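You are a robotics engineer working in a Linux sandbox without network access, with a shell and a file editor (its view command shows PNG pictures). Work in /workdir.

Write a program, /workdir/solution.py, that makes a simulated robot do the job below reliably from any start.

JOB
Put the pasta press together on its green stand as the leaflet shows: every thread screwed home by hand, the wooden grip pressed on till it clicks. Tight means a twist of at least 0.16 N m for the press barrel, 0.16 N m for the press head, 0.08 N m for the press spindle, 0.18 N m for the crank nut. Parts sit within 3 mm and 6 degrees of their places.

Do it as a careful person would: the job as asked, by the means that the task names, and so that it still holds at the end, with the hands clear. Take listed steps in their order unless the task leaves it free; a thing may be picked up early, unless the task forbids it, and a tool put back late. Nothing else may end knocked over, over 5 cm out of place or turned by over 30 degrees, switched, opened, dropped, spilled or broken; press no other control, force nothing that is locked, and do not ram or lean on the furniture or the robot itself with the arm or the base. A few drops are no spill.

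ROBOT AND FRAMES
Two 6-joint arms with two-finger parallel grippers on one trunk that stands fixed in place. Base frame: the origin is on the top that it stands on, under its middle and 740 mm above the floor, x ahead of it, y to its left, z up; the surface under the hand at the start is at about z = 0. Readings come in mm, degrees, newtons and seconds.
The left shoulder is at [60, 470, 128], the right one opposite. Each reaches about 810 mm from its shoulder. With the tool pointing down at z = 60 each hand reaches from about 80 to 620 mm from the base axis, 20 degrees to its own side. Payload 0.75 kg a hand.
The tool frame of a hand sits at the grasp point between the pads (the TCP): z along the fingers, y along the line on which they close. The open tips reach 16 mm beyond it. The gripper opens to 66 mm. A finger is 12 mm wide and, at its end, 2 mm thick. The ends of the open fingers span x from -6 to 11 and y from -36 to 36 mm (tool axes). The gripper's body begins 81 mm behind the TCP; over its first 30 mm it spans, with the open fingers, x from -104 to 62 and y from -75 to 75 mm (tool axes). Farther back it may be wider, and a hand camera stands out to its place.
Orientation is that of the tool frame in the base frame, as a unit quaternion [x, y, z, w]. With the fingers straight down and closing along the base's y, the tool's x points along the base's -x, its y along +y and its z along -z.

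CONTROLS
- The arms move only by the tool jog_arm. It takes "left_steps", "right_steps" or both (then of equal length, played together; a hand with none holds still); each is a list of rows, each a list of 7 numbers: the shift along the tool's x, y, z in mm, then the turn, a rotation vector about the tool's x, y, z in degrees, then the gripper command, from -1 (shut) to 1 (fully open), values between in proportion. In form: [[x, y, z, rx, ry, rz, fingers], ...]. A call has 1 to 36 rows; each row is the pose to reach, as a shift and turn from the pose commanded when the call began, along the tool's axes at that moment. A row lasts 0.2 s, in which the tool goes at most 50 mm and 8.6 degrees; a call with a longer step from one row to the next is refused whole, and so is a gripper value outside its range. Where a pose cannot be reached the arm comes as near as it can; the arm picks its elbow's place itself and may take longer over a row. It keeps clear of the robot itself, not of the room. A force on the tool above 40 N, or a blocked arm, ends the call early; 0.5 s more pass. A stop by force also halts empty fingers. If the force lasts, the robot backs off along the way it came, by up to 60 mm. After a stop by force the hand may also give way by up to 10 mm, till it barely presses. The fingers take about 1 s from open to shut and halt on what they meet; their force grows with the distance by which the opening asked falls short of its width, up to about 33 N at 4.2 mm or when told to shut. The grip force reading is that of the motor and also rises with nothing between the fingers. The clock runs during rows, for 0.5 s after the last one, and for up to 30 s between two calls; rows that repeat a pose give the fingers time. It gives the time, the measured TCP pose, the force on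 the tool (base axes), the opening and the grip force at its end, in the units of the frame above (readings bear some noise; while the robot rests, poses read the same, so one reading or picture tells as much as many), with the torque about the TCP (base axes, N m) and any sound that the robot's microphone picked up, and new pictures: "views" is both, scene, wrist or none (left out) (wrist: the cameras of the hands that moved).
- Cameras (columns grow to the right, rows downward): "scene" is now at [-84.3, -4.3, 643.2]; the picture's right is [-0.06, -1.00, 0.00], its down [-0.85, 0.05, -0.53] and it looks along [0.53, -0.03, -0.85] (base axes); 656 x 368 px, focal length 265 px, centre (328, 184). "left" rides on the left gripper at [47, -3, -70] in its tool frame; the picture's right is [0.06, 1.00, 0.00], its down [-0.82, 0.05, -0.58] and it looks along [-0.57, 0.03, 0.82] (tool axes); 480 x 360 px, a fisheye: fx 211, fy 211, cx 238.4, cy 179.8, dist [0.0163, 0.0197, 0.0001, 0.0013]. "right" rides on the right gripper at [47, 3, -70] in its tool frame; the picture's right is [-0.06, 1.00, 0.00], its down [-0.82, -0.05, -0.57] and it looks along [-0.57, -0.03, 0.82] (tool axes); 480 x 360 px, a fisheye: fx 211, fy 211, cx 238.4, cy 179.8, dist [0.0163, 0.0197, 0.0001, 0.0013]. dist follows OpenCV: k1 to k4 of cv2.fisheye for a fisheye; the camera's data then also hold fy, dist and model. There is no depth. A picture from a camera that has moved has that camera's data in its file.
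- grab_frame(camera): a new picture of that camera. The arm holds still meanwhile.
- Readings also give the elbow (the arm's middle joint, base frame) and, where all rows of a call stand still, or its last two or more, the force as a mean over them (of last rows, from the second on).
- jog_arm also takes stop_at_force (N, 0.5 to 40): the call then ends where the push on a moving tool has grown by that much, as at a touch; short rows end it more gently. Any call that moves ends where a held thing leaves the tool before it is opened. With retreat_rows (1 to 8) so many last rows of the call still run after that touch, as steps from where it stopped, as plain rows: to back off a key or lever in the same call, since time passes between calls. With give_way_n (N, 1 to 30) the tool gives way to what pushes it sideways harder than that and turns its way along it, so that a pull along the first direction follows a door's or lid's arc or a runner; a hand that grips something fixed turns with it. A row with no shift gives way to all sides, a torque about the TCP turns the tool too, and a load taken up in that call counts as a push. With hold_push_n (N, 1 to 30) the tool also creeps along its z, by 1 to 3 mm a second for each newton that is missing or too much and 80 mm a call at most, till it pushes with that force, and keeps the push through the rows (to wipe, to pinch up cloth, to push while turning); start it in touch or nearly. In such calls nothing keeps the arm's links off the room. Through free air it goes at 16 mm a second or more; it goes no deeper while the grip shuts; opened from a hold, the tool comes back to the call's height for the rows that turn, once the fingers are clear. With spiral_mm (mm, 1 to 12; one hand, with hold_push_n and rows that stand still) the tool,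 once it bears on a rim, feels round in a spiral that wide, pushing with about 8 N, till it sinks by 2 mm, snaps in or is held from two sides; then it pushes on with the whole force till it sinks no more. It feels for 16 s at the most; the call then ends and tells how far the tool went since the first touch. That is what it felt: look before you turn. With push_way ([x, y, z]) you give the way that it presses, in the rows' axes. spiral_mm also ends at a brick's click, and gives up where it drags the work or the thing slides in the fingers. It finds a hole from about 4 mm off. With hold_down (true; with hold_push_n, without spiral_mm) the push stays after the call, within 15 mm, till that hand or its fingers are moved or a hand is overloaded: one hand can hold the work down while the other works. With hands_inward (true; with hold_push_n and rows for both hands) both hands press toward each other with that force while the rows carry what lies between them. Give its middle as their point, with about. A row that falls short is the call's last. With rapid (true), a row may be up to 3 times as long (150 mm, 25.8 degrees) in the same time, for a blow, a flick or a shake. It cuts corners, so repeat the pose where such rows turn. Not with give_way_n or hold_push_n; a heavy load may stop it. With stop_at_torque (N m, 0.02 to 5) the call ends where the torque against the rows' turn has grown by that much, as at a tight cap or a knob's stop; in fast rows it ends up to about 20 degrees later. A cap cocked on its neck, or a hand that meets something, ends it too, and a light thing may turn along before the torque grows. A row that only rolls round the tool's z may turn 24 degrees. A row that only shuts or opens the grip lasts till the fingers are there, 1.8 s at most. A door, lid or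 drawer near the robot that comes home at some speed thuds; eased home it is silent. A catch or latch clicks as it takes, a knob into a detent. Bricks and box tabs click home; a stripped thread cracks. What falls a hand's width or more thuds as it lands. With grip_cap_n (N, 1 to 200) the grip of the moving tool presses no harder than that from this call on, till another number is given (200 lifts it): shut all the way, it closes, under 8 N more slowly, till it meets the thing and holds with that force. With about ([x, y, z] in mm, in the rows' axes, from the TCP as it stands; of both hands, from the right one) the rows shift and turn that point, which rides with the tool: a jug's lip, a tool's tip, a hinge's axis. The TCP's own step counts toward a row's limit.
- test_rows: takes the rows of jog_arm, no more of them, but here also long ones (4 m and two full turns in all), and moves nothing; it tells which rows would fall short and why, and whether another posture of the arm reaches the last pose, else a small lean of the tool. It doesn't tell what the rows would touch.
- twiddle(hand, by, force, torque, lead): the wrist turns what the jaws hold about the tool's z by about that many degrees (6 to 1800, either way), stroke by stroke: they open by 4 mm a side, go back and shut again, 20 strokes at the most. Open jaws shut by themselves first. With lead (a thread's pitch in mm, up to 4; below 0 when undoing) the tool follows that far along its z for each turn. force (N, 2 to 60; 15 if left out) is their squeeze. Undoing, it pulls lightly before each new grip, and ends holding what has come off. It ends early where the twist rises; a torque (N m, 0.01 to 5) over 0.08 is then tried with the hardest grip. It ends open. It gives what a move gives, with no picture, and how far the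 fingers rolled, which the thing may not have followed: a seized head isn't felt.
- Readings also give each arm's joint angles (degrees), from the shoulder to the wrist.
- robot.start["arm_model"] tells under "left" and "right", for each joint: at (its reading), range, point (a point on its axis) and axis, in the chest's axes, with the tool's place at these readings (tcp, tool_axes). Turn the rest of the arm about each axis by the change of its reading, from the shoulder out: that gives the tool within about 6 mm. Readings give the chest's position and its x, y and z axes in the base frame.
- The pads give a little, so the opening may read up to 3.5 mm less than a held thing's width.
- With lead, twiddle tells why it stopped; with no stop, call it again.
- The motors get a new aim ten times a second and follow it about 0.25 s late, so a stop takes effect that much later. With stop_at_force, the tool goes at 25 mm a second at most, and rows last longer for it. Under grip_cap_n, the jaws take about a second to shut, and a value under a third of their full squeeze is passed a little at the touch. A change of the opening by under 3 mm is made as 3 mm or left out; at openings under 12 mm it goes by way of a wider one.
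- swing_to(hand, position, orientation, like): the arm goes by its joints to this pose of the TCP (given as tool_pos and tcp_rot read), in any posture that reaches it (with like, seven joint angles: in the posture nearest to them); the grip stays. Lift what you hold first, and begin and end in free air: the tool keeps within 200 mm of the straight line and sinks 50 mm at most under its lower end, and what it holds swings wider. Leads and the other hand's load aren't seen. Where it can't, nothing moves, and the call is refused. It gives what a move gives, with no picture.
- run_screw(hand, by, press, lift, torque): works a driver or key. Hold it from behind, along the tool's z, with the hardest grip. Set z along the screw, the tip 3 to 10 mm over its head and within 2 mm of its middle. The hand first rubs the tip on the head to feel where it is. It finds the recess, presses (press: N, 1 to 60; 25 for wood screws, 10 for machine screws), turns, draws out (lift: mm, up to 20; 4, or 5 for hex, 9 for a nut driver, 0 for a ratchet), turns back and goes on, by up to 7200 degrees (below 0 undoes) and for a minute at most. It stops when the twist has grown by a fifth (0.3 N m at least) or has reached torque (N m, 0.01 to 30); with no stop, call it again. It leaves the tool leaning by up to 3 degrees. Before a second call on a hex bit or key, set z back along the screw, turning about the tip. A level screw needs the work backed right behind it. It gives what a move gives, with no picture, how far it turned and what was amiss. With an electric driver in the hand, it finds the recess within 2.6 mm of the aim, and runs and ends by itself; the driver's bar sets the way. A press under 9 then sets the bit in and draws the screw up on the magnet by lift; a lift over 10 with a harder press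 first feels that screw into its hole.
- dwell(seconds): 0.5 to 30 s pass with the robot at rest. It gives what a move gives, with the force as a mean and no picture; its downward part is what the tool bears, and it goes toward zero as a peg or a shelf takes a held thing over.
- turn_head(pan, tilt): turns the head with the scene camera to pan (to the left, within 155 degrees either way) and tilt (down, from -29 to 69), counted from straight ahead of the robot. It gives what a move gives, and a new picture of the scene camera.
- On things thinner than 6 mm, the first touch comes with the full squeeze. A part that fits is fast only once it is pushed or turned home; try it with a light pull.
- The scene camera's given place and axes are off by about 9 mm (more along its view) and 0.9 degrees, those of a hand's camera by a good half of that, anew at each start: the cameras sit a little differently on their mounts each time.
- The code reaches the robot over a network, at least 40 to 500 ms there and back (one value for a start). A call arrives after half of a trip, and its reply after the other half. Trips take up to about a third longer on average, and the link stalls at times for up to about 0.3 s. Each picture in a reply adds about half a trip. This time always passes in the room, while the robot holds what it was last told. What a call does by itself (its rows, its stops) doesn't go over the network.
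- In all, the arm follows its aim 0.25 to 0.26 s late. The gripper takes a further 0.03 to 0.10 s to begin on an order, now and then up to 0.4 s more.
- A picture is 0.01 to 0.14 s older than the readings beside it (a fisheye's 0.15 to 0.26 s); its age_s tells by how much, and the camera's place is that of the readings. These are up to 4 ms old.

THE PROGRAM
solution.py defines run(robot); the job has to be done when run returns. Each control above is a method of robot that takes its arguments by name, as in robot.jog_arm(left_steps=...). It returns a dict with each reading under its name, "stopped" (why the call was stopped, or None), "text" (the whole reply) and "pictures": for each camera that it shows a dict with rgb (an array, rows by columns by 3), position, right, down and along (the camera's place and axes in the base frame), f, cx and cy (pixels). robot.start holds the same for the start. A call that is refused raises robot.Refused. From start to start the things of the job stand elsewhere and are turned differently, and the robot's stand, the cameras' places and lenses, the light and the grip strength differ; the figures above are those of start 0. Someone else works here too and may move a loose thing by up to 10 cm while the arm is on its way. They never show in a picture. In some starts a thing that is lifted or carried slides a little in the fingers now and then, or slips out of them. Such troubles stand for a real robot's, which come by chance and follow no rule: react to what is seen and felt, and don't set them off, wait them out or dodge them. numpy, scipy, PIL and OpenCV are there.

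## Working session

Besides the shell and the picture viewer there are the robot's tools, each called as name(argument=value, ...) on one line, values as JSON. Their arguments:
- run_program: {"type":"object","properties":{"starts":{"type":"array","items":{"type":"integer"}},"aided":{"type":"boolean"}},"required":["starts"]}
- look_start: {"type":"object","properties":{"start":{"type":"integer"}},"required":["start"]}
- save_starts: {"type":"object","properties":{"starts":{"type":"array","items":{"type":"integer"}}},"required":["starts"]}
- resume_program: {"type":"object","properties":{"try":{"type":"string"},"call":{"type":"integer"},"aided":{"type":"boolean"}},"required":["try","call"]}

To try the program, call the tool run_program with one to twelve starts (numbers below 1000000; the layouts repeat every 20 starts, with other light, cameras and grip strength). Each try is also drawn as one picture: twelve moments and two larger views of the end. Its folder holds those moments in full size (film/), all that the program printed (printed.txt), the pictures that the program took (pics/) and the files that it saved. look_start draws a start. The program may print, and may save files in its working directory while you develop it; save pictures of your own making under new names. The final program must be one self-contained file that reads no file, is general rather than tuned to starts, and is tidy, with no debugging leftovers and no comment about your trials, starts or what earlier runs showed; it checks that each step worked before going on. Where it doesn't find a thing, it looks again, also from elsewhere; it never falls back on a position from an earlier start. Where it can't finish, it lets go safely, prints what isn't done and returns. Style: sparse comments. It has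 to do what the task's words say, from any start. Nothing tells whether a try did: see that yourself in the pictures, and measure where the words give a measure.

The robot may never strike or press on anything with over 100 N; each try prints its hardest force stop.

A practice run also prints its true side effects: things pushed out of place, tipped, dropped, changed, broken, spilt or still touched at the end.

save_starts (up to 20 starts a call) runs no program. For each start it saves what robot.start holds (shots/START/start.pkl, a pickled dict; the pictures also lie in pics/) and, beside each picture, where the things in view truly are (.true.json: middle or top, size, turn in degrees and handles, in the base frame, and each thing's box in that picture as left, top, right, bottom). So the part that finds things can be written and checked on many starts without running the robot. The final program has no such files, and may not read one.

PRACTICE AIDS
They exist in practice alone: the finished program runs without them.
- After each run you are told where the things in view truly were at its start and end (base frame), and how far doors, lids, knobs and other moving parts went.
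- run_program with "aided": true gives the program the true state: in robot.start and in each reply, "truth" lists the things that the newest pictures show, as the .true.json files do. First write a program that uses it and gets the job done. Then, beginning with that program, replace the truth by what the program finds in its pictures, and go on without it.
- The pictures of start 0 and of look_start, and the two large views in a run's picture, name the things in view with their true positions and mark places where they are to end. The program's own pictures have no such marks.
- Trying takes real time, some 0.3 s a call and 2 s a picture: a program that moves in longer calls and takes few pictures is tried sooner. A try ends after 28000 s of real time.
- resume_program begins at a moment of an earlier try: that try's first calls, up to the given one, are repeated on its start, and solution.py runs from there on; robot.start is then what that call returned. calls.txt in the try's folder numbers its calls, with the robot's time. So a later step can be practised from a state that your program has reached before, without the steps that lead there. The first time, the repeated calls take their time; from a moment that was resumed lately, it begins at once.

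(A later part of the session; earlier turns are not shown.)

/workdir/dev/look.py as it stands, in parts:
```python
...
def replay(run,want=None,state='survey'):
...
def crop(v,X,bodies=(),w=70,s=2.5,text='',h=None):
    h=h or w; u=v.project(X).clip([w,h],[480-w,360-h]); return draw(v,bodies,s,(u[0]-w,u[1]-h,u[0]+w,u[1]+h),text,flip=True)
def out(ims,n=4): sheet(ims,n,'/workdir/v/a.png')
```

```bash
cd /workdir; cat dev/m7_assembly.py
```

```text
from m6_handling import *


# ---------------------------------------------------------------- putting the press together

# In the leaflet's order. Heights of each part's foot: where it meets its seat, where it has surely gone in, where the
# hand lets go of it, where it then rests, and at home; and the parts that show where the seat is.
Seat = namedtuple('Seat', 'rim taken low rests home marks')
SEATS = {
    'die': Seat(95.0, 92.0, 90.0, 89.0, 89.0, ['stand']),
    'barrel': Seat(95.5, 93.2, 91.5, 91.5, 83.3, ['stand', 'die']),
    'piston': Seat(187.0, 183.5, 159.0, 105.0, 105.0, ['barrel']),
    'head': Seat(188.3, 186.9, 185.7, 185.7, 176.7, ['barrel']),
    'spindle': Seat(210.3, 207.7, 206.0, 206.0, 170.0, ['head']),
    'crank': Seat(240.3, 237.1, 235.0, 234.0, 229.0, ['head', 'spindle']),
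    'nut': Seat(254.3, 250.8, 248.5, 248.4, 241.0, ['head', 'spindle']),
    'grip': Seat(263.0, 259.8, 250.0, 242.3, 241.2, ['crank']),
}

# Turns from where a thread takes to where it is home, and the twist that counts as tight.
THREADS = {'barrel': (2.5, 0.16), 'head': (3.0, 0.16), 'spindle': (4.5, 0.08), 'nut': (6.0, 0.18)}

# Offsets tried when a part does not find its seat: along the fingers' heading, and across it.
PECKS = [(0, 0), (0, 0), (1.5, 0), (-1.5, 0), (0, 1.3), (0, -1.3), (3, 0), (-3, 0)]
TIP = np.array([8.8, 0.0, 15.9])


class Assembly(Handler):
    def __init__(self, robot):
        super().__init__(robot)
        self.square, self.slack = 0.0, 0.0

    def axis(self, name):
        """The point on the table under a part's seat."""
        if name == 'grip':
            return carry(self.room.poses['crank'], (CRANK_THROW, 0, 0)) * [1, 1, 0]
        return self.room.poses['stand'][:3, 3]

    def bearing(self, arm, name):
        to = self.axis(name) - arm.links.base
        return np.arctan2(to[1], to[0])

    def berth(self, arm, name, grasp, width):
        """The best way to hold a part over its seat in this grasp, as (cost, arm, the part's yaw), or None."""
        seat = SEATS[name]
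        if name == 'crank':
            yaws = self.square + np.arange(4) * np.pi / 2
        else:
            yaws = self.bearing(arm, name) - heading(grasp) + np.arange(-45, 46, 15) * DEG
        options = [(0, arm, [frame(self.axis(name) + z * UP, rz(yaw)) @ grasp for z in (seat.low, seat.rim + 30)],
                    min(OPEN, width + 14), yaw) for yaw in yaws]
        return self.cheapest(options, [name, *self.built, 'stand'])

    def seating_cost(self, name):
        known = {}

        def cost(arm, grasp):
            kind = arm, grasp.lean, round(carry(grasp.pose, PAD)[2] / 5)
            if kind not in known:
                known[kind] = self.berth(arm, name, grasp.pose, grasp.width)
            return known[kind][0] if known[kind] else np.inf
        return cost

    def sight_seat(self, view, name, others):
        """How far a view shows a part's seat from where it is believed to be."""
        poses, pull, weight = self.room.poses, np.zeros(3), np.eye(3) * 0.1
        for mark in SEATS[name].marks:
            fit = Fit(view, SHAPES[mark], poses[mark], spread((1.2, 1.2, 0.6), (0, 0, 0.7 * (mark == 'crank'))),
                      others + self.room.bodies([mark, name]))
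            if fit.score > 0.6:
                point = carry(inv(poses[mark]), self.axis(name))
                trust = np.linalg.inv(fit.covariance[:3, :3] + 0.1 * np.eye(3))
                pull, weight = pull + trust @ (carry(fit.pose, point) - self.axis(name)), weight + trust
        return np.linalg.solve(weight, pull)

    def watch(self, arm, name):
        """Brings the other hand to where its camera sees a part's seat from the side. Returns it, or None."""
        swing = np.clip(wrap(heading(arm.tool) + np.pi / 2 - self.bearing(arm.other, name), np.pi) / DEG, -45, 45)
        return self.look_at(arm.other, self.axis(name) + SEATS[name].rim * UP, 160, 22, swing) and arm.other

    def measure(self, arm, watcher, name):
        """Measures the held part against its seat, whose place in the arm's last view it returns."""
        held = self.in_hand(arm)
        own = self.sight_seat(arm.view, name, [(held.shape, held.pose)]) * [1, 1, 0]
        if watcher:
            watcher.look()
            hand = arm.bodies(load=False)
            gauge = self.sight_seat(watcher.view, name, hand + [(held.shape, held.pose)]) - own
            guess = shifted(held.pose, gauge)
            basis = spread(np.array([2.5, 0.4, 2.0]), np.array([0.4, 3.0, 0.4]), rz(heading(arm.tool)),
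                           about=carry(arm.tool, PAD) - held.pose[:3, 3])
            fit = Fit(watcher.view, held.shape, guess, basis, hand + self.room.bodies([name]), reach=12)
            self.dev = fit, held  # DEV
            if fit.score > 0.6:
                arm.grasp = inv(shifted(fit.pose, -gauge)) @ arm.tool
        return self.axis(name) + own

    def sunk(self, arm, watcher, name):
        """Whether the held part's foot has gone into its seat."""
        place = self.measure(arm, watcher, name)
        foot = arm.load[:3, 3] - place
        return foot[2] < SEATS[name].taken and np.linalg.norm(foot[:2]) < 3

    def scrub(self, arm, name):
        """Bears on the seat's rim and feels round in widening circles until the part sinks. The crank is rocked too."""
        T = arm.target
        radii, deeper, rock = ((1.0, 1.7, 2.4), 0.4, 2.5 * DEG) if name == 'crank' else ((1.5, 2.5, 3.3), 3.0, 0)
        for radius in radii:
            T = shifted(T, -deeper * UP)
            arm.play([arm.links.inverse(spun(T, self.axis(name), rock * radius * np.sin(a / 1.5)))
                      + arm.steer(arm.foot, radius * np.array([np.cos(a), np.sin(a)])) for a in np.arange(12) * np.pi / 4])
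            if arm.load[2, 3] < SEATS[name].taken - 0.5:
                break
        arm.follow([T], look=True)

    def peck(self, arm, watcher, name, yaw, offset):
        """Lowers the held part onto its seat, off by this much. Returns whether it has gone in."""
        def hand(z):
            return frame(place + z * UP, rz(yaw)) @ arm.grasp

        seat, place = SEATS[name], self.measure(arm, watcher, name)
        if strain(arm, [hand(seat.rim)]) == np.inf:
            raise Trouble(f'the {name} has turned in the fingers')
        arm.line(hand(seat.rim + 14), 5)
        arm.settle(hand(seat.rim + 13), arm.foot, 2.0, 3.5)
        arm.look()
        place = self.measure(arm, watcher, name) + rz(heading(arm.tool)) @ [*offset, 0]
        arm.settle(hand(arm.load[2, 3]), arm.foot, 1.5, 3.5)
        arm.lower(hand(seat.rim + 1.5), arm.foot)
        arm.line(shifted(arm.target, (max(seat.low - 2, seat.rim - 6) - arm.load[2, 3]) * UP), 1.5, look=True)
        if self.sunk(arm, watcher, name):
            return True
        self.scrub(arm, name)
        return self.sunk(arm, watcher, name)

    def insert(self, arm, name):
        """Lowers the held part into its seat."""
        seat, berth = SEATS[name], self.berth(arm, name, arm.grasp, arm.width)
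        if berth is None:
            raise Trouble(f'the {name} has turned in the fingers')
        arm.travel(frame(self.axis(name) + (seat.rim + 24) * UP, rz(berth[2])) @ arm.grasp, look=True)
        watcher = self.watch(arm, name)
        for offset in PECKS:
            if self.peck(arm, watcher, name, berth[2], offset):
                if seat.low < seat.rim - 8:
                    arm.line(shifted(arm.target, (seat.low - arm.load[2, 3]) * UP), 3)
                return
            arm.line(shifted(arm.tool, 26 * UP), 4, look=True)
        raise Trouble(f'the {name} does not go into its seat')

    def sight_part(self, view, name, heights):
        """The best fit of a part at its seat, from guesses at these heights."""
        others, fits, R = self.room.bodies([name]), [], self.room.poses[name][:3, :3]
        for z in heights:
            tilt = (0.3, 5, 1) if name == 'crank' else 0.5
            fits.append(Fit(view, SHAPES[name], frame(self.axis(name) + z * UP, R), spread((0.6, 0.6, 2), tilt, R), others))
        return max(fits, key=lambda fit: fit.score)

    def inspect(self, name, heights, view=None):
        """Measures how high a part sits at its seat, from elsewhere if this view does not show it."""
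        poses, middle = self.room.poses, self.axis(name) + (heights[0] + SHAPES[name].middle[2]) * UP
        for swing in (None, 30, -30):
            view = view if swing is None else self.view_of(middle, 170, 35, swing)
            fit = view and self.sight_part(view, name, heights)
            if fit and fit.score > 0.65:
                poses[name] = frame(self.axis(name) + fit.pose[2, 3] * UP, poses[name][:3, :3])
                return fit.pose[2, 3]
        self.room.forget(name)
        raise Trouble(f'the {name} is not on the press')

    def inspect_piston(self, view):
        """Looks for the piston's blue top down in the barrel."""
        mouth = self.axis('piston') + SEATS['piston'].rim * UP
        for swing in (None, 30, -30):
            view = view if swing is None else self.view_of(mouth + 2 * UP, 150, 70, swing)
            if view:
                inner, rim = (view.project(circle(*mouth[:2], radius, mouth[2], 4)[0]) for radius in (5, 21.5))
                red, _, blue = sample(view.rgb, inner).mean(0)
                if blue > 1.15 * red and share(view, 'blue', rim) < 0.15:
                    return
        self.room.poses['piston'][2, 3] = mouth[2]
        self.room.forget('piston')
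        raise Trouble('the piston is not down in the barrel')

    def accept(self, name, yaw=0.0, view=None):
        """Checks that a part has come to rest in its seat."""
        seat = SEATS[name]
        self.room.poses[name] = frame(self.axis(name) + seat.rests * UP, rz(yaw))
        if name == 'piston':
            self.inspect_piston(view)
        else:
            self.inspect(name, (seat.rests, seat.rim, seat.home), view)
        self.built.append(name)

    def place(self, name):
        """Fetches a part and leaves it in its seat. One that was lost over its seat is looked for there first."""
        room, mouth = self.room, self.axis(name) + (SEATS[name].rim - 3) * UP
        seen = room.last_seen.get(name, np.zeros(3))
        if name not in room.poses and np.linalg.norm((seen - mouth - 35 * UP) / [60, 60, 75]) < 1:
            with suppress(Trouble):
                if name != 'crank':
                    return self.accept(name)
            self.examine(name, mouth)
        arm = self.fetch(name, self.seating_cost(name))
        room.heard = ''
        self.insert(arm, name)
        yaw = yaw_of(arm.load)
        room.poses[name] = arm.load
        self.let_go(arm, backed(arm.tool, 32))
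        self.accept(name, yaw, arm.view)

    def strokes(self, name):
        """The best hand for screwing a part, with its lean and the ends of its stroke."""
        seat, (width, high), options = SEATS[name], HOLDS[name][0], []
        for arm in self.arms:
            for lean, half, off in product((20, 25, 30, 35), (60, 45), (0, 15, -15)):
                first, last = self.bearing(arm, name) + np.array([off + half, off - half]) * DEG
                poses = [hand_at(self.axis(name) + (z + high) * UP, azimuth, lean * DEG)
                         for z in (seat.rests + 5, seat.home) for azimuth in np.linspace(first, last, 5)]
                cost = ((lean - 20) / 20) ** 2 + (60 - half) / 20
                options.append((cost, arm, poses, min(OPEN, width + 12), (lean * DEG, first, last)))
        best = self.cheapest(options, {*self.built, 'stand'} - {'grip'})
        if best is None:
            raise Trouble(f'no hand can turn the {name}')
        return best[1], *best[2]

    def screw(self, name):
        """Screws a part home stroke by stroke, until it resists twice running with more than the twist asked."""
        seat, (turns, twist), (width, high), poses = SEATS[name], THREADS[name], HOLDS[name][0], self.room.poses
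        arm, lean, first, last = self.strokes(name)
        axis, lead, wide = self.axis(name), (seat.rests - seat.home) / turns, min(OPEN, width + 12)
        top = poses[name][2, 3] if poses[name][2, 3] < seat.rests - 2 else seat.rests

        def hand(azimuth, turned):
            return hand_at(axis + (max(top - lead * turned, seat.home) + high) * UP, azimuth, lean)

        def stroke(turned, angle, limit):
            arm.settle(hand(first, turned), PAD, 1.2, 2.0)
            arm.grip(0)
            if abs(arm.gap - width) > 3.5:
                raise Trouble(f'the fingers missed the {name}')
            start = heading(arm.tool)
            arm.follow([hand(first - a, turned + a / (2 * np.pi)) for a in np.linspace(0, angle, int(angle / (7 * DEG)) + 2)[1:]],
                       hold=1, stop_at_torque=limit)
            stop, turned = arm.stopped, turned + wrap(start - heading(arm.tool)) / (2 * np.pi)
            arm.grip(wide)
            if stop and 'torque' not in stop:
                raise Trouble(f'the hand was stopped while it turned the {name}')
            return bool(stop), turned

        self.use(arm)
        middle = (first + last) / 2
        arm.travel(backed(hand(middle, 0), 40), opening=wide)
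        arm.line(hand(middle, 0), 6)
        turned, stops = 0.0, 0
        while stops < 2 and turned < turns + 1:
            self.swing(arm, hand, first, turned)
            resisted, turned = stroke(turned, first - last, twist + 0.03)
            stops = stops + 1 if resisted else 0
        self.swing(arm, hand, first, turned)
        stroke(turned, 30 * DEG, 2.5 * twist)
        arm.line(backed(arm.target, 32), 8, look=True)
        height = self.inspect(name, (seat.home, seat.rests), arm.view)
        if height > seat.rests - 2:
            self.built.remove(name)
        if abs(height - seat.home) > 2.2:
            raise Trouble(f'the {name} is not screwed home')

    def swing(self, arm, hand, azimuth, turned):
        now = heading(arm.target)
        arm.follow([hand(now + wrap(azimuth - now) * t, turned)
                    for t in np.linspace(0, 1, int(abs(wrap(azimuth - now)) / (7.5 * DEG)) + 2)])

    def press(self, name, point, azimuths, opening, force, done):
        """Presses down on a point with the fingertips, harder and harder, until done(height, force) or up to a force."""
        options = []
        for arm, lean in product(self.arms, range(10, 56, 5)):
            for azimuth in azimuths(arm):
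                R = pointing(azimuth, lean * DEG)
                T = frame(point - R @ TIP, R)
                options.append(((lean / 30) ** 2, arm, [shifted(T, up * UP) for up in (-5, 30)], opening, T))
        best = self.cheapest(options, [*self.built, 'stand'])
        if best is None:
            raise Trouble(f'no hand can press the {name}')
        _, arm, T = best
        self.use(arm)
        arm.travel(shifted(T, 30 * UP), opening=opening)
        arm.line(shifted(T, 7 * UP), 5)
        arm.settle(shifted(T, 6 * UP), TIP, 0.8, 2.5)
        for depth in range(4, 84, 4):
            arm.line(shifted(T, -depth * UP), 2, hold=2)
            if arm.stopped or arm.force[2] > force or done(carry(arm.tool, TIP)[2], arm.force[2]):
                break
        arm.line(shifted(T, 35 * UP), 6, look=True)
        return arm

    def find_square(self):
        spindle, sightings = self.room.poses['spindle'], []
        for arm in sorted(self.arms, key=lambda arm: arm.parked):
            for swing in (-45, -15, 15, 45):
                view = len(sightings) < 4 and self.look_at(arm, spindle[:3, 3] + 65 * UP, 125, 40, swing)
                fit = view and Fit(view, SHAPES['spindle'], spindle, spread(1, 0.1), self.room.bodies(['spindle']))
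                if fit and fit.score > 0.6:
                    sightings.append((view, fit.pose[:3, 3]))
        if len(sightings) < 2:
            raise Trouble("the spindle's square cannot be made out")
        self.square = square_yaw(sightings)

    def press_crank(self):
        seat, crank = SEATS['crank'], self.room.poses['crank']
        yaw = yaw_of(crank)
        arm = self.press('crank', carry(crank, (-5, 0, 13)), lambda arm: (yaw, yaw + np.pi), 15, 24,
                         lambda height, force: height < seat.home + 13.5 and force > 8)
        if self.inspect('crank', (seat.home, seat.rests), arm.view) > seat.home + 3:
            raise Trouble('the crank is not down on its square')

    def sight_crank(self):
        """Measures where the mounted crank points, and keeps count of how far it has been turned back."""
        poses = self.room.poses
        crank, others = poses['crank'], self.room.bodies(['crank', 'grip'])
        for swing in (0, 40, -40):
            view = self.view_of(carry(crank, (45, 0, 14)), 170, 50, swing)
            if view:
                fits = [Fit(view, SHAPES['crank'], crank @ frame(R=rz(turn * DEG)), spread(0.8, (0.3, 0.3, 4)), others, 12)
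                        for turn in range(-48, 49, 8)]
                fit = max(fits, key=lambda fit: fit.score)
                if fit.score > 0.65:
                    self.slack = max(0, self.slack + between(crank, fit.pose)[5])
                    poses['crank'] = frame(crank[:3, 3], rz(yaw_of(fit.pose)))
                    if 'grip' in self.built:
                        poses['grip'][:2, 3] = self.axis('grip')[:2]
                    return
        raise Trouble('the crank cannot be made out on the press')

    def keep_tight(self, name='nut'):
        """A crank that has been turned back has slackened the spindle; screwing the nut on draws it tight again."""
        self.sight_crank()
        if self.slack > 2.5 * DEG:
            self.screw(name)
            self.slack = 0.0
            self.sight_crank()

    def press_grip(self):
        def clicked(*_):
            return 'snap' in self.room.heard or 'click' in self.room.heard

        seat, top = SEATS['grip'], carry(self.room.poses['grip'], (0, 0, 52))
        arm = self.press('grip', top, lambda arm: self.bearing(arm, 'grip') + np.array([0, 20, -20]) * DEG, 0, 35, clicked)
        if self.inspect('grip', (seat.home, seat.low), arm.view) > seat.home + 3 or not clicked():
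            raise Trouble('the grip has not clicked home')

    def mount(self, name):
        if name == 'crank' and name not in self.built:
            self.find_square()
        if name == 'grip':
            self.keep_tight()
        if name not in self.built:
            self.place(name)
        if name in THREADS:
            self.screw(name)
        elif name == 'crank':
            self.press_crank()
        elif name == 'grip':
            self.press_grip()
        self.room.poses[name][2, 3] = SEATS[name].home

    def recover(self, name):
        """Draws the hands back and empties them."""
        for arm in sorted(self.arms, key=lambda arm: bool(arm.held)):
            for _ in range(0 if arm.parked else 3):
                with suppress(Trouble):
                    if not arm.held:
                        arm.grip(min(OPEN, max(arm.opening, arm.gap + 14)))
                    arm.draw_back()
                    if arm.held:
                        self.use(arm)
                        self.put_down(arm)
                    break
        for arm in self.arms:
            if arm.held:
                raise DeadEnd(f'the {arm.held} cannot be put down')
        if name not in self.room.poses:
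            self.built = [other for other in self.built if other != name]
            self.robot.dwell(seconds=4)

    def make_room(self, name):
        """Moves a part away that would be hard to get at beside the finished press."""
        poses = self.room.poses
        if name in poses:
            poses['column'] = poses['stand']
            later = self.best_grasp(name, tidy(name, poses[name]))
            del poses['column']
            if later is None or later[0] > 1.7:
                self.shift(name)

    def persist(self, action, name, tries):
        for attempt in range(tries):
            try:
                return action(name)
            except Trouble:
                self.recover(name)
                if attempt == tries - 1:
                    raise

    def withdraw(self):
        """Parks the hands, after lowering whatever they still hold."""
        for arm in self.arms:
            with suppress(Trouble, self.robot.Refused):
                if arm.held:
                    arm.line(shifted(arm.tool, -carry(arm.tool, arm.cloud())[:, 2].min() * UP), 5, stop_at_force=12)
                    self.let_go(arm, backed(arm.tool, 40))
                self.park(arm)


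def run(robot):
    press, todo = Assembly(robot), list(SEATS)
    try:
        press.survey()
        for name in todo[2:]:
            press.persist(press.make_room, name, 4)
        while todo:
            press.persist(press.mount, todo[0], 7)
            todo.pop(0)
        press.persist(press.keep_tight, 'nut', 3)
        print('The pasta press is put together.')
    except (Trouble, DeadEnd, robot.Refused) as trouble:
        print(f"Stopped: {trouble}. Not done: {', '.join(todo) or 'the last check that the spindle is tight'}.")
    press.withdraw()
```

```bash
cd /workdir/dev; for f in look.py res.py tracer.py chaos.py full.py t39.py t35.py t31.py build.py ed.py; do echo "=== $f"; cat $f; done; ls ../runs | tail -20
```

```text
=== look.py
"""views of a traced run: cell,V=replay('035_start9'); V[call number]"""
import sys; sys.path.insert(0,'/workdir/dev')
from m7_assembly import *
from devtools import draw, sheet, NAME, true_pose
from logger import load
import pickle, glob
np.set_printoptions(precision=1, suppress=True, linewidth=170)
def replay(run,want=None,state='survey'):
    d='/workdir/runs/'+run; c=pickle.load(open(sorted(glob.glob(f'{d}/state_{state}*.pkl'))[0],'rb'))[0]; c.room.heard=''; V={}; truth={}
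    for name,kw,r,t in load(d):
        if 't' in r:
            for a in c.arms: a.note(r)
        for x in r.get('truth') or []: truth[NAME[x['name']]]=x
        for h,p in (r.get('pictures') or {}).items():
            if h in SIDE and (want is None or kw['n'] in want): v=V[kw['n']]=View(c.arms[h=='right'],p); v.truth=dict(truth); v.tag=t
    return c,V
def crop(v,X,bodies=(),w=70,s=2.5,text='',h=None):
    h=h or w; u=v.project(X).clip([w,h],[480-w,360-h]); return draw(v,bodies,s,(u[0]-w,u[1]-h,u[0]+w,u[1]+h),text,flip=True)
def out(ims,n=4): sheet(ims,n,'/workdir/v/a.png')
=== res.py
import sys; sys.path.insert(0, '/workdir/dev')
import m7_assembly as M, tracer as T
def go(robot,run,tag,names,tries=3):
    L=T.install(M,robot); c=T.restore(L,run,tag)
    try:
        for n in names: c.persist(c.mount,n,tries)
        print('ok')
    except (M.Trouble,M.DeadEnd) as e: print('stopped',e)
    c.withdraw()
=== tracer.py
"""dev only: wraps the program's methods, writes trace.txt, saves states"""
import sys; sys.path.insert(0,'/workdir/dev')
import pickle, glob, time, traceback, re
import numpy as np
from logger import Log
from devtools import NAME
np.set_printoptions(precision=1, suppress=True, linewidth=200)
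LONG={v:k for k,v in NAME.items()}
def install(M,robot,first=0,save=True):
    L=Log(robot,first); f=open('trace.txt','w'); A=M.Assembly; DEG=M.DEG
    def say(*a): print(L.n,f"{L.last.get('t',0):.0f}s",*a,file=f,flush=True)
    L.say=say
    def tr(name):
        t=L.truth.get(LONG[name]); return f"true {t['centre']} y{t['yaw']:.0f} t{t['tilt']}" if t else ''
    def wrap(cls,meth,after=None,before=None):
        old=getattr(cls,meth)
        def new(self,*a,**k):
            if before: before(self,*a,**k)
            try: r=old(self,*a,**k)
            except M.Trouble as e:
                if not getattr(e,'said',0): say('TROUBLE in',meth,':',e); print(f'[{L.n} {meth}: {e}]',end=' '); e.said=1
                raise
            if after: after(self,r,*a,**k)
            return r
        setattr(cls,meth,new)
    def dump(c,tag):
        if not save: return
        V=c.views; c.views=[]; W=[a.view for a in c.arms]; c.robot=None
        for a in c.arms: a.robot=None; a.view=None
        pickle.dump((c,L.truth,L.n),open(f'state_{tag}.pkl','wb')); c.views=V; c.robot=L
        for a,w in zip(c.arms,W): a.robot=L; a.view=w
    def tag(t): L.tag=t
    def rel(c,name,T): return T[:3,3]-c.axis(name)
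    lean=lambda T: round(np.degrees(np.arccos(np.clip(-T[2,2],-1,1))))
    tilt=lambda T: round(np.degrees(np.arccos(np.clip(T[2,2],-1,1))),1)
    wrap(A,'survey',lambda c,r:(say('survey',{k:(v[:2,3]).round().tolist() for k,v in c.room.poses.items()},'missing',[n for n in M.LOOSE if n not in c.room.poses]),dump(c,'survey')))
    wrap(A,'mount',lambda c,r,n:say('DONE',n,tr(n)),lambda c,n:(dump(c,f'{n}_{L.n}'),say('MOUNT',n),tag(n)))
    wrap(A,'search',lambda c,r,n:(say('found',n,c.room.poses[n][:3,3],tr(n)),print(f'[{L.n} found {n} t{tilt(c.room.poses[n]):.0f}]',end=' ')))
    wrap(A,'pick',lambda c,r,a,n,g:say('picked',n,a.hand,'lean',g.lean,'steep',lean(c.room.last_pose@g.pose),'open',g.opening,'gap',a.gap,'force',L.last[a.hand+'_grip_force'],'pad',M.carry(a.grasp,M.PAD),'lean now',lean(a.grasp)),lambda c,a,n,g:(setattr(c.room,'last_pose',c.room.poses[n]),say('pick',n,a.hand,c.room.poses[n][:3,3],'tilt',tilt(c.room.poses[n]),'q',a.links.inverse(c.room.poses[n]@g.pose)/DEG)))
    wrap(A,'examine',lambda c,r,n,p:say('  examine',n,p,r and (M.carry(c.room.poses[n],M.SHAPES[n].middle),tilt(c.room.poses[n])),tr(n)))
    wrap(A,'nudge',lambda c,r,n:(say('nudged',n,c.room.last_seen[n]),print(f'[{L.n} nudged {n}]',end=' ')))
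    wrap(A,'refit'); wrap(A,'free_place'); wrap(A,'strokes',lambda c,r,n:say('strokes',n,r[0].hand,np.array(r[1:])/DEG))
    wrap(A,'put_down',lambda c,r,a,o=None:say('put down',M.carry(a.tool,M.PAD)))
    wrap(A,'confirm',lambda c,r,n,p,V,s=1:len(V)==1 and say('  confirm',n,r[0] and round(r[0],2),r[1] is not None and M.between(p,r[1])[:3]))
    def inhand(c,r,a):
        say('  in hand',a.held,f'{r.score:.2f} n{r.count} s{r.surprise:.1f}','pad',M.carry(a.grasp,M.PAD),'lean',lean(a.grasp),'foot',rel(c,a.held,r.pose) if a.held!='grip' or 'crank' in c.built else '','tilt',tilt(r.pose),'F',a.force,tr(a.held))
    wrap(A,'in_hand',inhand)
    wrap(A,'sight_seat',lambda c,r,v,n,o:say('  seat',r))
    def measured(c,r,a,w,n):
        if w:
            f,h=c.dev; say('  side',f'{f.score:.2f} n{f.count} s{f.surprise:.1f}','foot',a.load[:3,3]-r,'tilt',tilt(a.load),'pad',M.carry(a.grasp,M.PAD),'lean',lean(a.grasp))
            import devtools,cv2
            u=lambda v,X:v.project(X).clip([70,80],[410,280])
            ims=[devtools.draw(x.view,[x],3,(*(u(x.view,X)-[70,80]),*(u(x.view,X)+[70,80])),f'{L.n} {n}',flip=True) for x in (h,f) for X in [M.carry(x.pose,x.shape.middle*[0,0,.7])]]
            cv2.imwrite(f'm_{L.n:03d}.png',np.hstack([np.array(i)[:478,:418] for i in ims])[...,::-1])
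    wrap(A,'measure',measured)
    wrap(M.Arm,'lower',lambda a,r,T,p:say('  lowered',L.n-a.n0,M.carry(T,p)-M.carry(a.tool,p)),lambda a,*x:setattr(a,'n0',L.n))
    wrap(A,'sunk',lambda c,r,a,w,n:(say(' sunk',r,'head',round(M.heading(a.tool)/DEG),'aim z',(a.target@M.inv(a.grasp))[2,3].round(1)),r or save and print(f'[{n} hung]',end=' ')))
    wrap(A,'insert',lambda c,r,a,n:say('inserted',n,rel(c,n,a.load),'q',a.joints/DEG))
    wrap(A,'sight_part',lambda c,r,v,n,h:say('  sight',n,f'{r.score:.2f} n{r.count}',rel(c,n,r.pose),'tilt',tilt(r.pose),tr(n)))
    wrap(A,'sight_crank',lambda c,r:say('crank slack',round(c.slack/DEG,1),round(M.yaw_of(c.room.poses['crank'])/DEG,1),tr('crank'))); wrap(A,'inspect'); wrap(A,'inspect_piston'); wrap(A,'screw',None,lambda c,n:dump(c,f'{n}_screw_{L.n}'))
    wrap(A,'find_square',lambda c,r:say('square',round(c.square/DEG,1),tr('spindle')))
    wrap(A,'press',lambda c,r,*a:say('pressed'),lambda c,n,*a:dump(c,f'{n}_press_{L.n}')); wrap(A,'press_crank'); wrap(A,'press_grip')
    wrap(M.Arm,'travel')
    def settled(a,r,T,p,across=1.0,height=2.0):
        m=M.carry(T,p)-M.carry(a.tool,p); n=L.n-a.n0
        if n>3 or np.linalg.norm(m[:2])>across or abs(m[2])>height: say('  settle',n,m,across,height)
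    wrap(M.Arm,'settle',settled,lambda a,*x,**k:setattr(a,'n0',L.n))
    def played(a,r,path,opening=None,hold=0,look=False,**o):
        s=[l for l in a.text.split('\n') if not l.startswith(('t:','left_','right_','chest','head pan','left joints','right joints')) and l.strip() and not l.startswith(('stops so far','hardest press'))]
        if 'stop_at_torque' in o: say('  stroke',round(M.heading(a.tool)/DEG),'pad',M.carry(a.tool,M.PAD),'Tz',a.torque[2],'F',a.force,'gap',a.gap,' '.join(s)[:60])
        elif s: say('  text',' '.join(s)[:200])
        if hold==2: say('  push tip',M.carry(a.tool,M.TIP),'F',a.force)
    wrap(M.Arm,'play',played)
    return L
def restore(L,run,tag):
    c,truth,n=pickle.load(open(sorted(glob.glob(f'/workdir/runs/{run}/state_{tag}*.pkl'))[0],'rb'))
    L.truth={**truth,**L.truth}; L.n=n; c.robot=L
    for a in c.arms:
        a.robot=L
        if not hasattr(a,'width'): a.width=a.gap
        if not hasattr(a,'failed'): a.failed=[]
        if not hasattr(a,'parked'): a.parked=c.busy is not a
    c.arms[0].other,c.arms[1].other=c.arms[::-1]
    if not hasattr(c.room,'last_seen'): c.room.last_seen={}
    s=c.room.poses['stand'][:3,3]; c.room.low=s+(-1000,-695,0); c.room.high=s+(380,695,2000)
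    if not hasattr(c,'slack'): c.slack=0.
    c.room.fixtures=type(c.room)().fixtures
    if not hasattr(c.room,'heard'): c.room.heard=''
    return c
=== chaos.py
"""dev only: whole job, with own releases in mid-carry to practise the recovery"""
import sys; sys.path.insert(0, '/workdir/dev')
import m7_assembly as M, tracer as T
import numpy as np
def go(robot,chance,most=4):
    L=T.install(M,robot); rng=np.random.default_rng(int(abs(robot.start['left_tool_pos'][0])*1000+abs(robot.start['right_tool_pos'][1])*10)); play=M.Arm.play; count={}
    def new(a,path,opening=None,hold=0,look=False,**o):
        if a.held and len(path)>7 and sys._getframe(1).f_code.co_name=='travel' and sum(count.values())<most and count.get(a.held,0)<2 and rng.random()<chance.get(a.held,chance['*']):
            k=rng.integers(1,min(len(path),32)-2); name=a.held; count[name]=count.get(name,0)+1; jog=L.jog_arm
            class R:
                def __getattr__(s,n): return getattr(L,n)
                def jog_arm(s,**kw):
                    for row in kw[a.hand+'_steps'][k:]: row[6]=float(min(1,2*(a.width+14)/M.OPEN-1))
                    return L.jog_arm(**kw)
            a.held=None; a.robot=R(); play(a,path[:k+2]); a.robot=L; a.held=name
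            L.say('DROP',name,a.tool[:3,3]); print(f'<{name} z{a.tool[2,3]:.0f}>',end=' ')
            return play(a,[],0,hold=1)
        return play(a,path,opening,hold,look,**o)
    M.Arm.play=new
    M.run(L)
=== full.py
import sys; sys.path.insert(0, '/workdir/dev')
import m7_assembly as M, tracer as T

def run(robot):
    M.run(T.install(M, robot))
=== t39.py
from look import *
import m3_vision as M3
ns=(292,308,309,327,328,331,347,358)
c,V=replay('052_start144',ns,'spindle_2')
room=c.room; room.poses.pop('spindle',None)
old=M3.Fit
class F(old):
    def __init__(s,*a,**k): old.__init__(s,*a,**k); S.append(s)
M3.Fit=F
ims=[]
for n in ns:
    S=[]; like,pose=spot_spindle([V[n]],room.cover(),room.floor,(58,-4),(10,10),np.arange(50,72,3)*DEG,1.); print(n,like,[round(s.score,2) for s in S],carry(pose,(0,0,42)))
    ims.append(crop(V[n],np.array((58,-4,12.)),[(SHAPES['mast'],frame())],90,1.7,str(n)))
out(ims,4)
=== t35.py
from look import *
import m3_vision as M3
c,V=replay('050_start144',list(range(290,296))+list(range(414,419)),'spindle_2')
room=c.room; room.fixtures=Room().fixtures; room.poses.pop('spindle',None)
old=M3.Fit
class F(old):
    def __init__(s,*a,**k): old.__init__(s,*a,**k); print('  fit',round(s.score,2),s.count,carry(a[2],(0,0,42)))
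M3.Fit=F
ims=[]
for ns,p in (((293,294,295),(71,-14,0)),((416,417,418),(66,-5,0))):
    vs=[V[n] for n in ns if n in V]; like,pose=spot_spindle(vs,room.cover(),room.floor,p[:2],(25,25),ALL_ROUND,1.5); print(like,carry(pose,(0,0,42)))
    for n in ns:
        if n in V: ims.append(crop(V[n],np.array(p,float),[(SHAPES['mast'],frame())],80,2.2,str(n)))
out(ims,3)
=== t31.py
from look import *
import re,time,m3_vision as M3
old=M3.Fit
class F(old):
    def __init__(s,*a,**k):
        old.__init__(s,*a,**k); S.append(float(round(s.score,2)))
M3.Fit=F
for run in sorted(glob.glob('/workdir/runs/049*')+glob.glob('/workdir/runs/045*')):
    n=int(next(l for l in open(run+'/trace.txt') if ' survey ' in l).split()[0])
    c,V=replay(run.split('/')[-1],range(n+1)); room=c.room; room.fixtures=Room().fixtures; was=room.poses.pop('spindle',None); views=list(V.values()); S=[]; t=time.time()
    tr=views[-1].truth['spindle']['centre']
    like,pose=spot_spindle(views,room.bodies(),room.floor,(280,0),(330,520),ALL_ROUND); mid=carry(pose,(0,0,42))
    print(run[-3:],f'{like:.2f}',S,(mid-tr)[:2],f'{time.time()-t:.1f}s',end=' | ')
    o=[]
    for v in views:
        if np.linalg.norm(v.eye-mid)<400 and sample(v.free(room.bodies()),v.project(mid)[None,None])[0,0,0]>.9:
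            S=[]; l,p=spot_spindle([v],room.cover(),room.floor,v.eye[:2],(260,260),ALL_ROUND); o.append(f"{l:.2f}{'' if np.linalg.norm(carry(p,(0,0,42))-mid)<20 else 'x'}")
    print(*o[:9])
=== build.py
"""dev only: concatenates the modules into one file"""
import glob,re,sys
HEAD='''"""Puts the pasta press together on its stand.

The hand cameras are calibrated on the stand. Each part is then found by fitting its shape to their pictures,
picked up, lowered into its seat while the other hand's camera watches, and screwed or pressed home.
"""
'''
parts=[]
for f in sorted(glob.glob('/workdir/dev/m[1-7]_*.py')):
    s=open(f).read(); s=re.sub(r'^from m\d_\w+ import \*\n+','',s); s=re.sub(r'.*# DEV\n','',s); parts.append(s.strip('\n'))
open(sys.argv[1] if len(sys.argv)>1 else '/workdir/solution.py','w').write(HEAD+'\n\n\n'.join(parts)+'\n')
=== ed.py
def sub(f,a,b,n=1):
    f='/workdir/dev/'+f; s=open(f).read(); assert s.count(a)>=1,(f,a); open(f,'w').write(s.replace(a,b) if n==0 else s.replace(a,b,n))
def cut(f,a,b,new):
    f='/workdir/dev/'+f; s=open(f).read(); i=s.index(a); j=s.index(b,i) if b else len(s); open(f,'w').write(s[:i]+new+s[j:])
049_start122
049_start123
049_start124
049_start125
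049_start126
049_start127
049_start128
049_start129
049_start130
049_start131
049_start132
049_start133
050_start140
050_start141
050_start142
050_start143
050_start144
050_start145
051_start144
052_start144
```

```bash
cd /workdir; grep -v "  seat\|  side\|settle\|in hand" runs/052_start144/trace.txt | head -90; cat solution.py
```

```text
280 740s MOUNT spindle
281 742s   sight spindle 0.41 n88 [ -0.1  -0.6 205.1] tilt 0.1 true [58.0, -4.0, 12.0] y151 t90
282 746s   sight spindle 0.34 n89 [  0.1   0.  206.3] tilt 0.2 true [58.0, -4.0, 12.0] y151 t90
282 746s TROUBLE in inspect : the spindle is not on the press
285 758s   examine spindle [299.3 130.9 207.3] False true [58.0, -4.0, 12.0] y151 t90
291 780s   examine spindle [488.1 -27.9   0. ] (array([490.1, -11.2,  12.5]), np.float64(90.0)) true [58.0, -4.0, 12.0] y151 t90
291 780s found spindle [490.1  31.1  12.5] true [58.0, -4.0, 12.0] y151 t90
291 780s pick spindle right [490.1  31.1  12.5] tilt 90.0 q [ 56.1  56.3  43.5 -27.2  65.1 -25.6]
292 785s   confirm spindle 0.55 [ -1.  -10.3   0. ]
292 785s TROUBLE in refit : the spindle is not where it was
295 794s MOUNT spindle
301 817s   examine spindle [490.   29.1   0. ] False true [58.0, -4.0, 12.0] y151 t90
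307 840s   examine spindle [488.6 -25.    0. ] (array([490.6, -11.3,  12.5]), np.float64(90.0)) true [58.0, -4.0, 12.0] y151 t90
307 840s found spindle [490.6  31.   12.5] true [58.0, -4.0, 12.0] y151 t90
307 840s pick spindle right [490.6  31.   12.5] tilt 90.0 q [ 55.8  55.2  45.5 -27.4  64.1 154.6]
308 846s   confirm spindle 0.67 [ -2.  -10.3   0. ]
309 849s   confirm spindle 0.51 [ 5.4 -2.4  0. ]
309 849s TROUBLE in refit : the spindle is not where it was
312 858s MOUNT spindle
318 880s   examine spindle [490.3  28.    0. ] False true [58.0, -4.0, 12.0] y151 t90
326 912s   examine spindle [487.5  53.5   0. ] (array([489.5,  28.2,  12.5]), np.float64(90.0)) true [58.0, -4.0, 12.0] y151 t90
326 912s found spindle [489.5  70.5  12.5] true [58.0, -4.0, 12.0] y151 t90
326 912s pick spindle right [489.5  70.5  12.5] tilt 90.0 q [ 53.5  46.7  62.2 -23.7  46.7 153.5]
328 923s   confirm spindle 0.54 [3.4 3.6 0. ]
328 923s TROUBLE in refit : the spindle is not where it was
330 926s MOUNT spindle
330 926s pick spindle right [490.   16.   12.5] tilt 90.0 q [ 55.9  56.1  44.1 -22.1  55.6 -28.1]
331 934s   confirm spindle 0.53 [-0.6  2.4  0. ]
331 934s TROUBLE in refit : the spindle is not where it was
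334 943s MOUNT spindle
340 965s   examine spindle [491.8  27.6   0. ] False true [58.0, -4.0, 12.0] y151 t90
346 988s   examine spindle [487.7 -26.    0. ] (array([489.7, -10.8,  12.5]), np.float64(90.0)) true [58.0, -4.0, 12.0] y151 t90
346 988s found spindle [489.7  31.5  12.5] true [58.0, -4.0, 12.0] y151 t90
346 988s pick spindle right [489.7  31.5  12.5] tilt 90.0 q [ 33.   44.   76.9  62.3  46.5 -97.4]
347 994s   confirm spindle 0.0 [-489.7  -31.5  -12.5]
347 994s TROUBLE in refit : the spindle is not where it was
350 1003s MOUNT spindle
356 1025s   examine spindle [486.9  51.1   0. ] (array([490.4,  27.3,  12.5]), np.float64(90.0)) true [58.0, -4.0, 12.0] y151 t90
356 1025s found spindle [490.4  69.6  12.5] true [58.0, -4.0, 12.0] y151 t90
356 1025s pick spindle right [490.4  69.6  12.5] tilt 90.0 q [ 53.6  47.6  60.7 -23.5  47.3 -26.7]
358 1036s   confirm spindle 0.5 [2.4 8.6 0. ]
358 1036s TROUBLE in refit : the spindle is not where it was
360 1039s MOUNT spindle
360 1039s pick spindle right [490.   28.   12.5] tilt 90.0 q [ 50.6  39.9  75.2 -24.9  40.  153.6]
361 1047s   confirm spindle 0.5 [2.4 1.6 0. ]
361 1047s TROUBLE in refit : the spindle is not where it was
import sys; sys.path.insert(0, '/workdir/dev')
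import m7_assembly as M, tracer as T
def run(robot):
    L=T.install(M,robot); c=T.restore(L,'050_start144','spindle_280')
    c.persist(c.mount,'spindle',7)
    for n in ('nut','grip','crank','nut','grip','crank'):
        try:
            c.resting(n); c.nudge(n); c.recover(n); c.resting(n)
        except M.Trouble as e: c.recover(n)
    c.withdraw()
```

```bash
cd /workdir/dev; cat > t39.py <<'EOF'
from look import *
ns=(286,287,288,289,290,291,292,308)
c,V=replay('052_start144',ns,'spindle_2')
room=c.room; room.poses.pop('spindle',None)
print({k:v[:3,3] for k,v in room.poses.items()})
ims=[]
for n in ns:
    if n in V: ims.append(crop(V[n],np.array((490,-10,12.)),[(SHAPES['leaflet'],room.poses['leaflet'])],110,1.6,str(n)))
out(ims,4)
EOF
python3 t39.py
```

```text
{'leaflet': array([485.6, 143.2,   0.6]), 'stand': array([299.3, 130.9,   0. ]), 'crank': array([ 310.3, -189.6,    0.4]), 'holder': array([369.2, -18.9,  -0.2]), 'grip': array([392.2, -77.5,   8.4]), 'nut': array([418. , 197.2,  -0.3]), 'die': array([299.3, 130.9,  89. ]), 'barrel': array([299.3, 130.9,  83.3]), 'piston': array([299.3, 130.9, 105. ]), 'head': array([299.3, 130.9, 176.7])}
```

View /workdir/v/a.png

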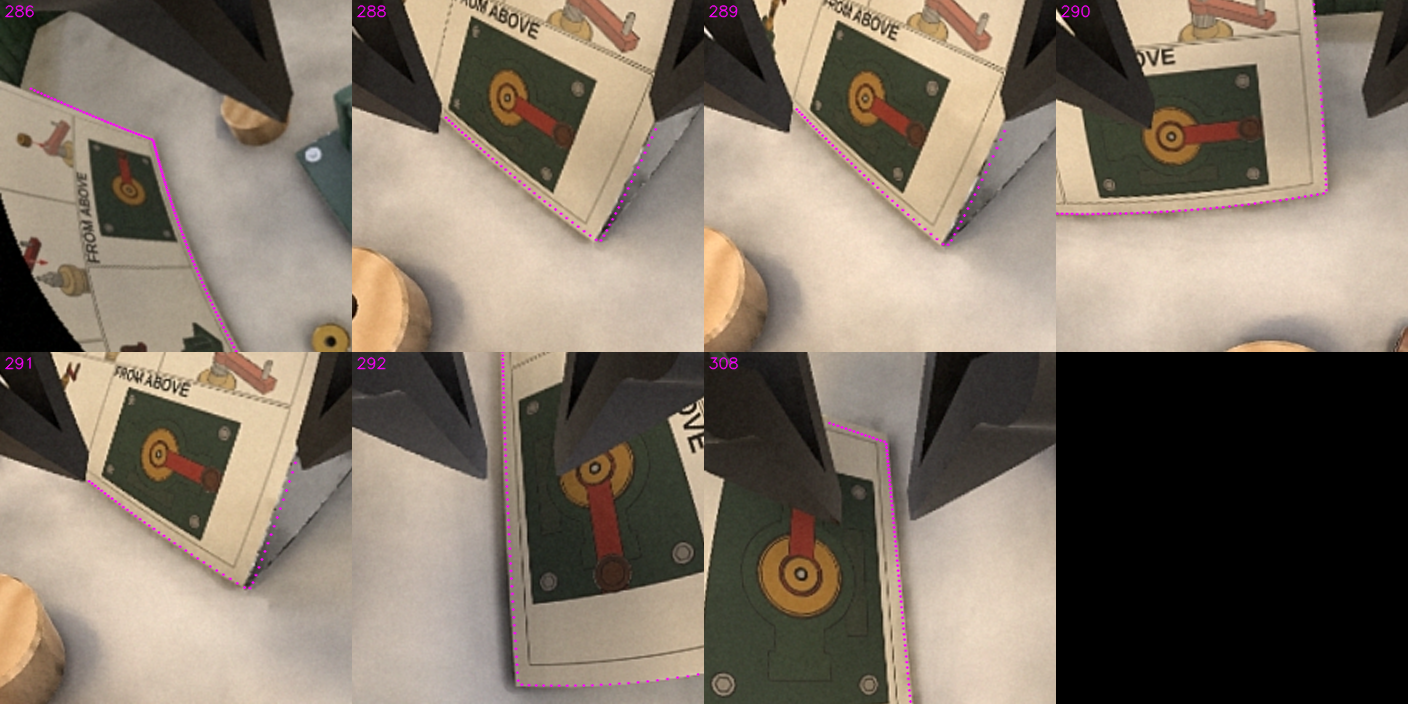

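```bash
cd /workdir; grep -v "  seat\|  side\|settle\|in hand" runs/051_start144/trace.txt | head -70
```

```text
280 740s MOUNT spindle
281 742s   sight spindle 0.47 n88 [ -0.3  -0.4 204. ] tilt 0.4 true [58.0, -4.0, 12.0] y151 t90
282 746s   sight spindle 0.34 n88 [  0.3  -0.  206. ] tilt 0.2 true [58.0, -4.0, 12.0] y151 t90
282 746s TROUBLE in inspect : the spindle is not on the press
285 758s   examine spindle [299.3 130.9 207.3] False true [58.0, -4.0, 12.0] y151 t90
290 775s   examine spindle [488.7  25.9   0. ] False true [58.0, -4.0, 12.0] y151 t90
294 795s   examine spindle [64.   6.9  0. ] (array([58.6, -1.3, 12.5]), np.float64(90.0)) true [58.0, -4.0, 12.0] y151 t90
294 795s found spindle [ 37.5 -37.9  12.5] true [58.0, -4.0, 12.0] y151 t90
294 795s TROUBLE in nudge : no hand can take the spindle where it lies
297 808s MOUNT spindle
302 833s   examine spindle [58.6 -1.9  0. ] (array([57.8, -2.7, 12.5]), np.float64(90.0)) true [58.0, -4.0, 12.0] y151 t90
302 833s found spindle [ 40.6 -41.3  12.5] true [58.0, -4.0, 12.0] y151 t90
302 833s TROUBLE in nudge : no hand can take the spindle where it lies
305 846s MOUNT spindle
311 878s   examine spindle [57.9 -3.1  0. ] (array([58.6, -2.3, 12.5]), np.float64(90.0)) true [58.0, -4.0, 12.0] y151 t90
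311 878s found spindle [ 37.4 -38.9  12.5] true [58.0, -4.0, 12.0] y151 t90
311 878s TROUBLE in nudge : no hand can take the spindle where it lies
314 891s MOUNT spindle
320 924s   examine spindle [59. -3.  0.] (array([59.7, -3.8, 12.5]), np.float64(90.0)) true [58.0, -4.0, 12.0] y151 t90
320 924s found spindle [ 38.5 -40.4  12.5] true [58.0, -4.0, 12.0] y151 t90
320 924s TROUBLE in nudge : no hand can take the spindle where it lies
323 936s MOUNT spindle
329 968s   examine spindle [56.7 -4.7  0. ] (array([58.9, -5.5, 12.5]), np.float64(90.0)) true [58.0, -4.0, 12.0] y151 t90
329 968s found spindle [ 37.7 -42.1  12.5] true [58.0, -4.0, 12.0] y151 t90
329 968s TROUBLE in nudge : no hand can take the spindle where it lies
332 980s MOUNT spindle
338 1013s   examine spindle [58.  -3.1  0. ] (array([58.7, -2.4, 12.5]), np.float64(90.0)) true [58.0, -4.0, 12.0] y151 t90
338 1013s found spindle [ 37.5 -39.   12.5] true [58.0, -4.0, 12.0] y151 t90
338 1013s TROUBLE in nudge : no hand can take the spindle where it lies
341 1025s MOUNT spindle
347 1058s   examine spindle [57.2 -2.4  0. ] (array([57.9, -4.6, 12.5]), np.float64(90.0)) true [58.0, -4.0, 12.0] y151 t90
347 1058s found spindle [ 36.7 -41.2  12.5] true [58.0, -4.0, 12.0] y151 t90
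347 1058s TROUBLE in nudge : no hand can take the spindle where it lies
```

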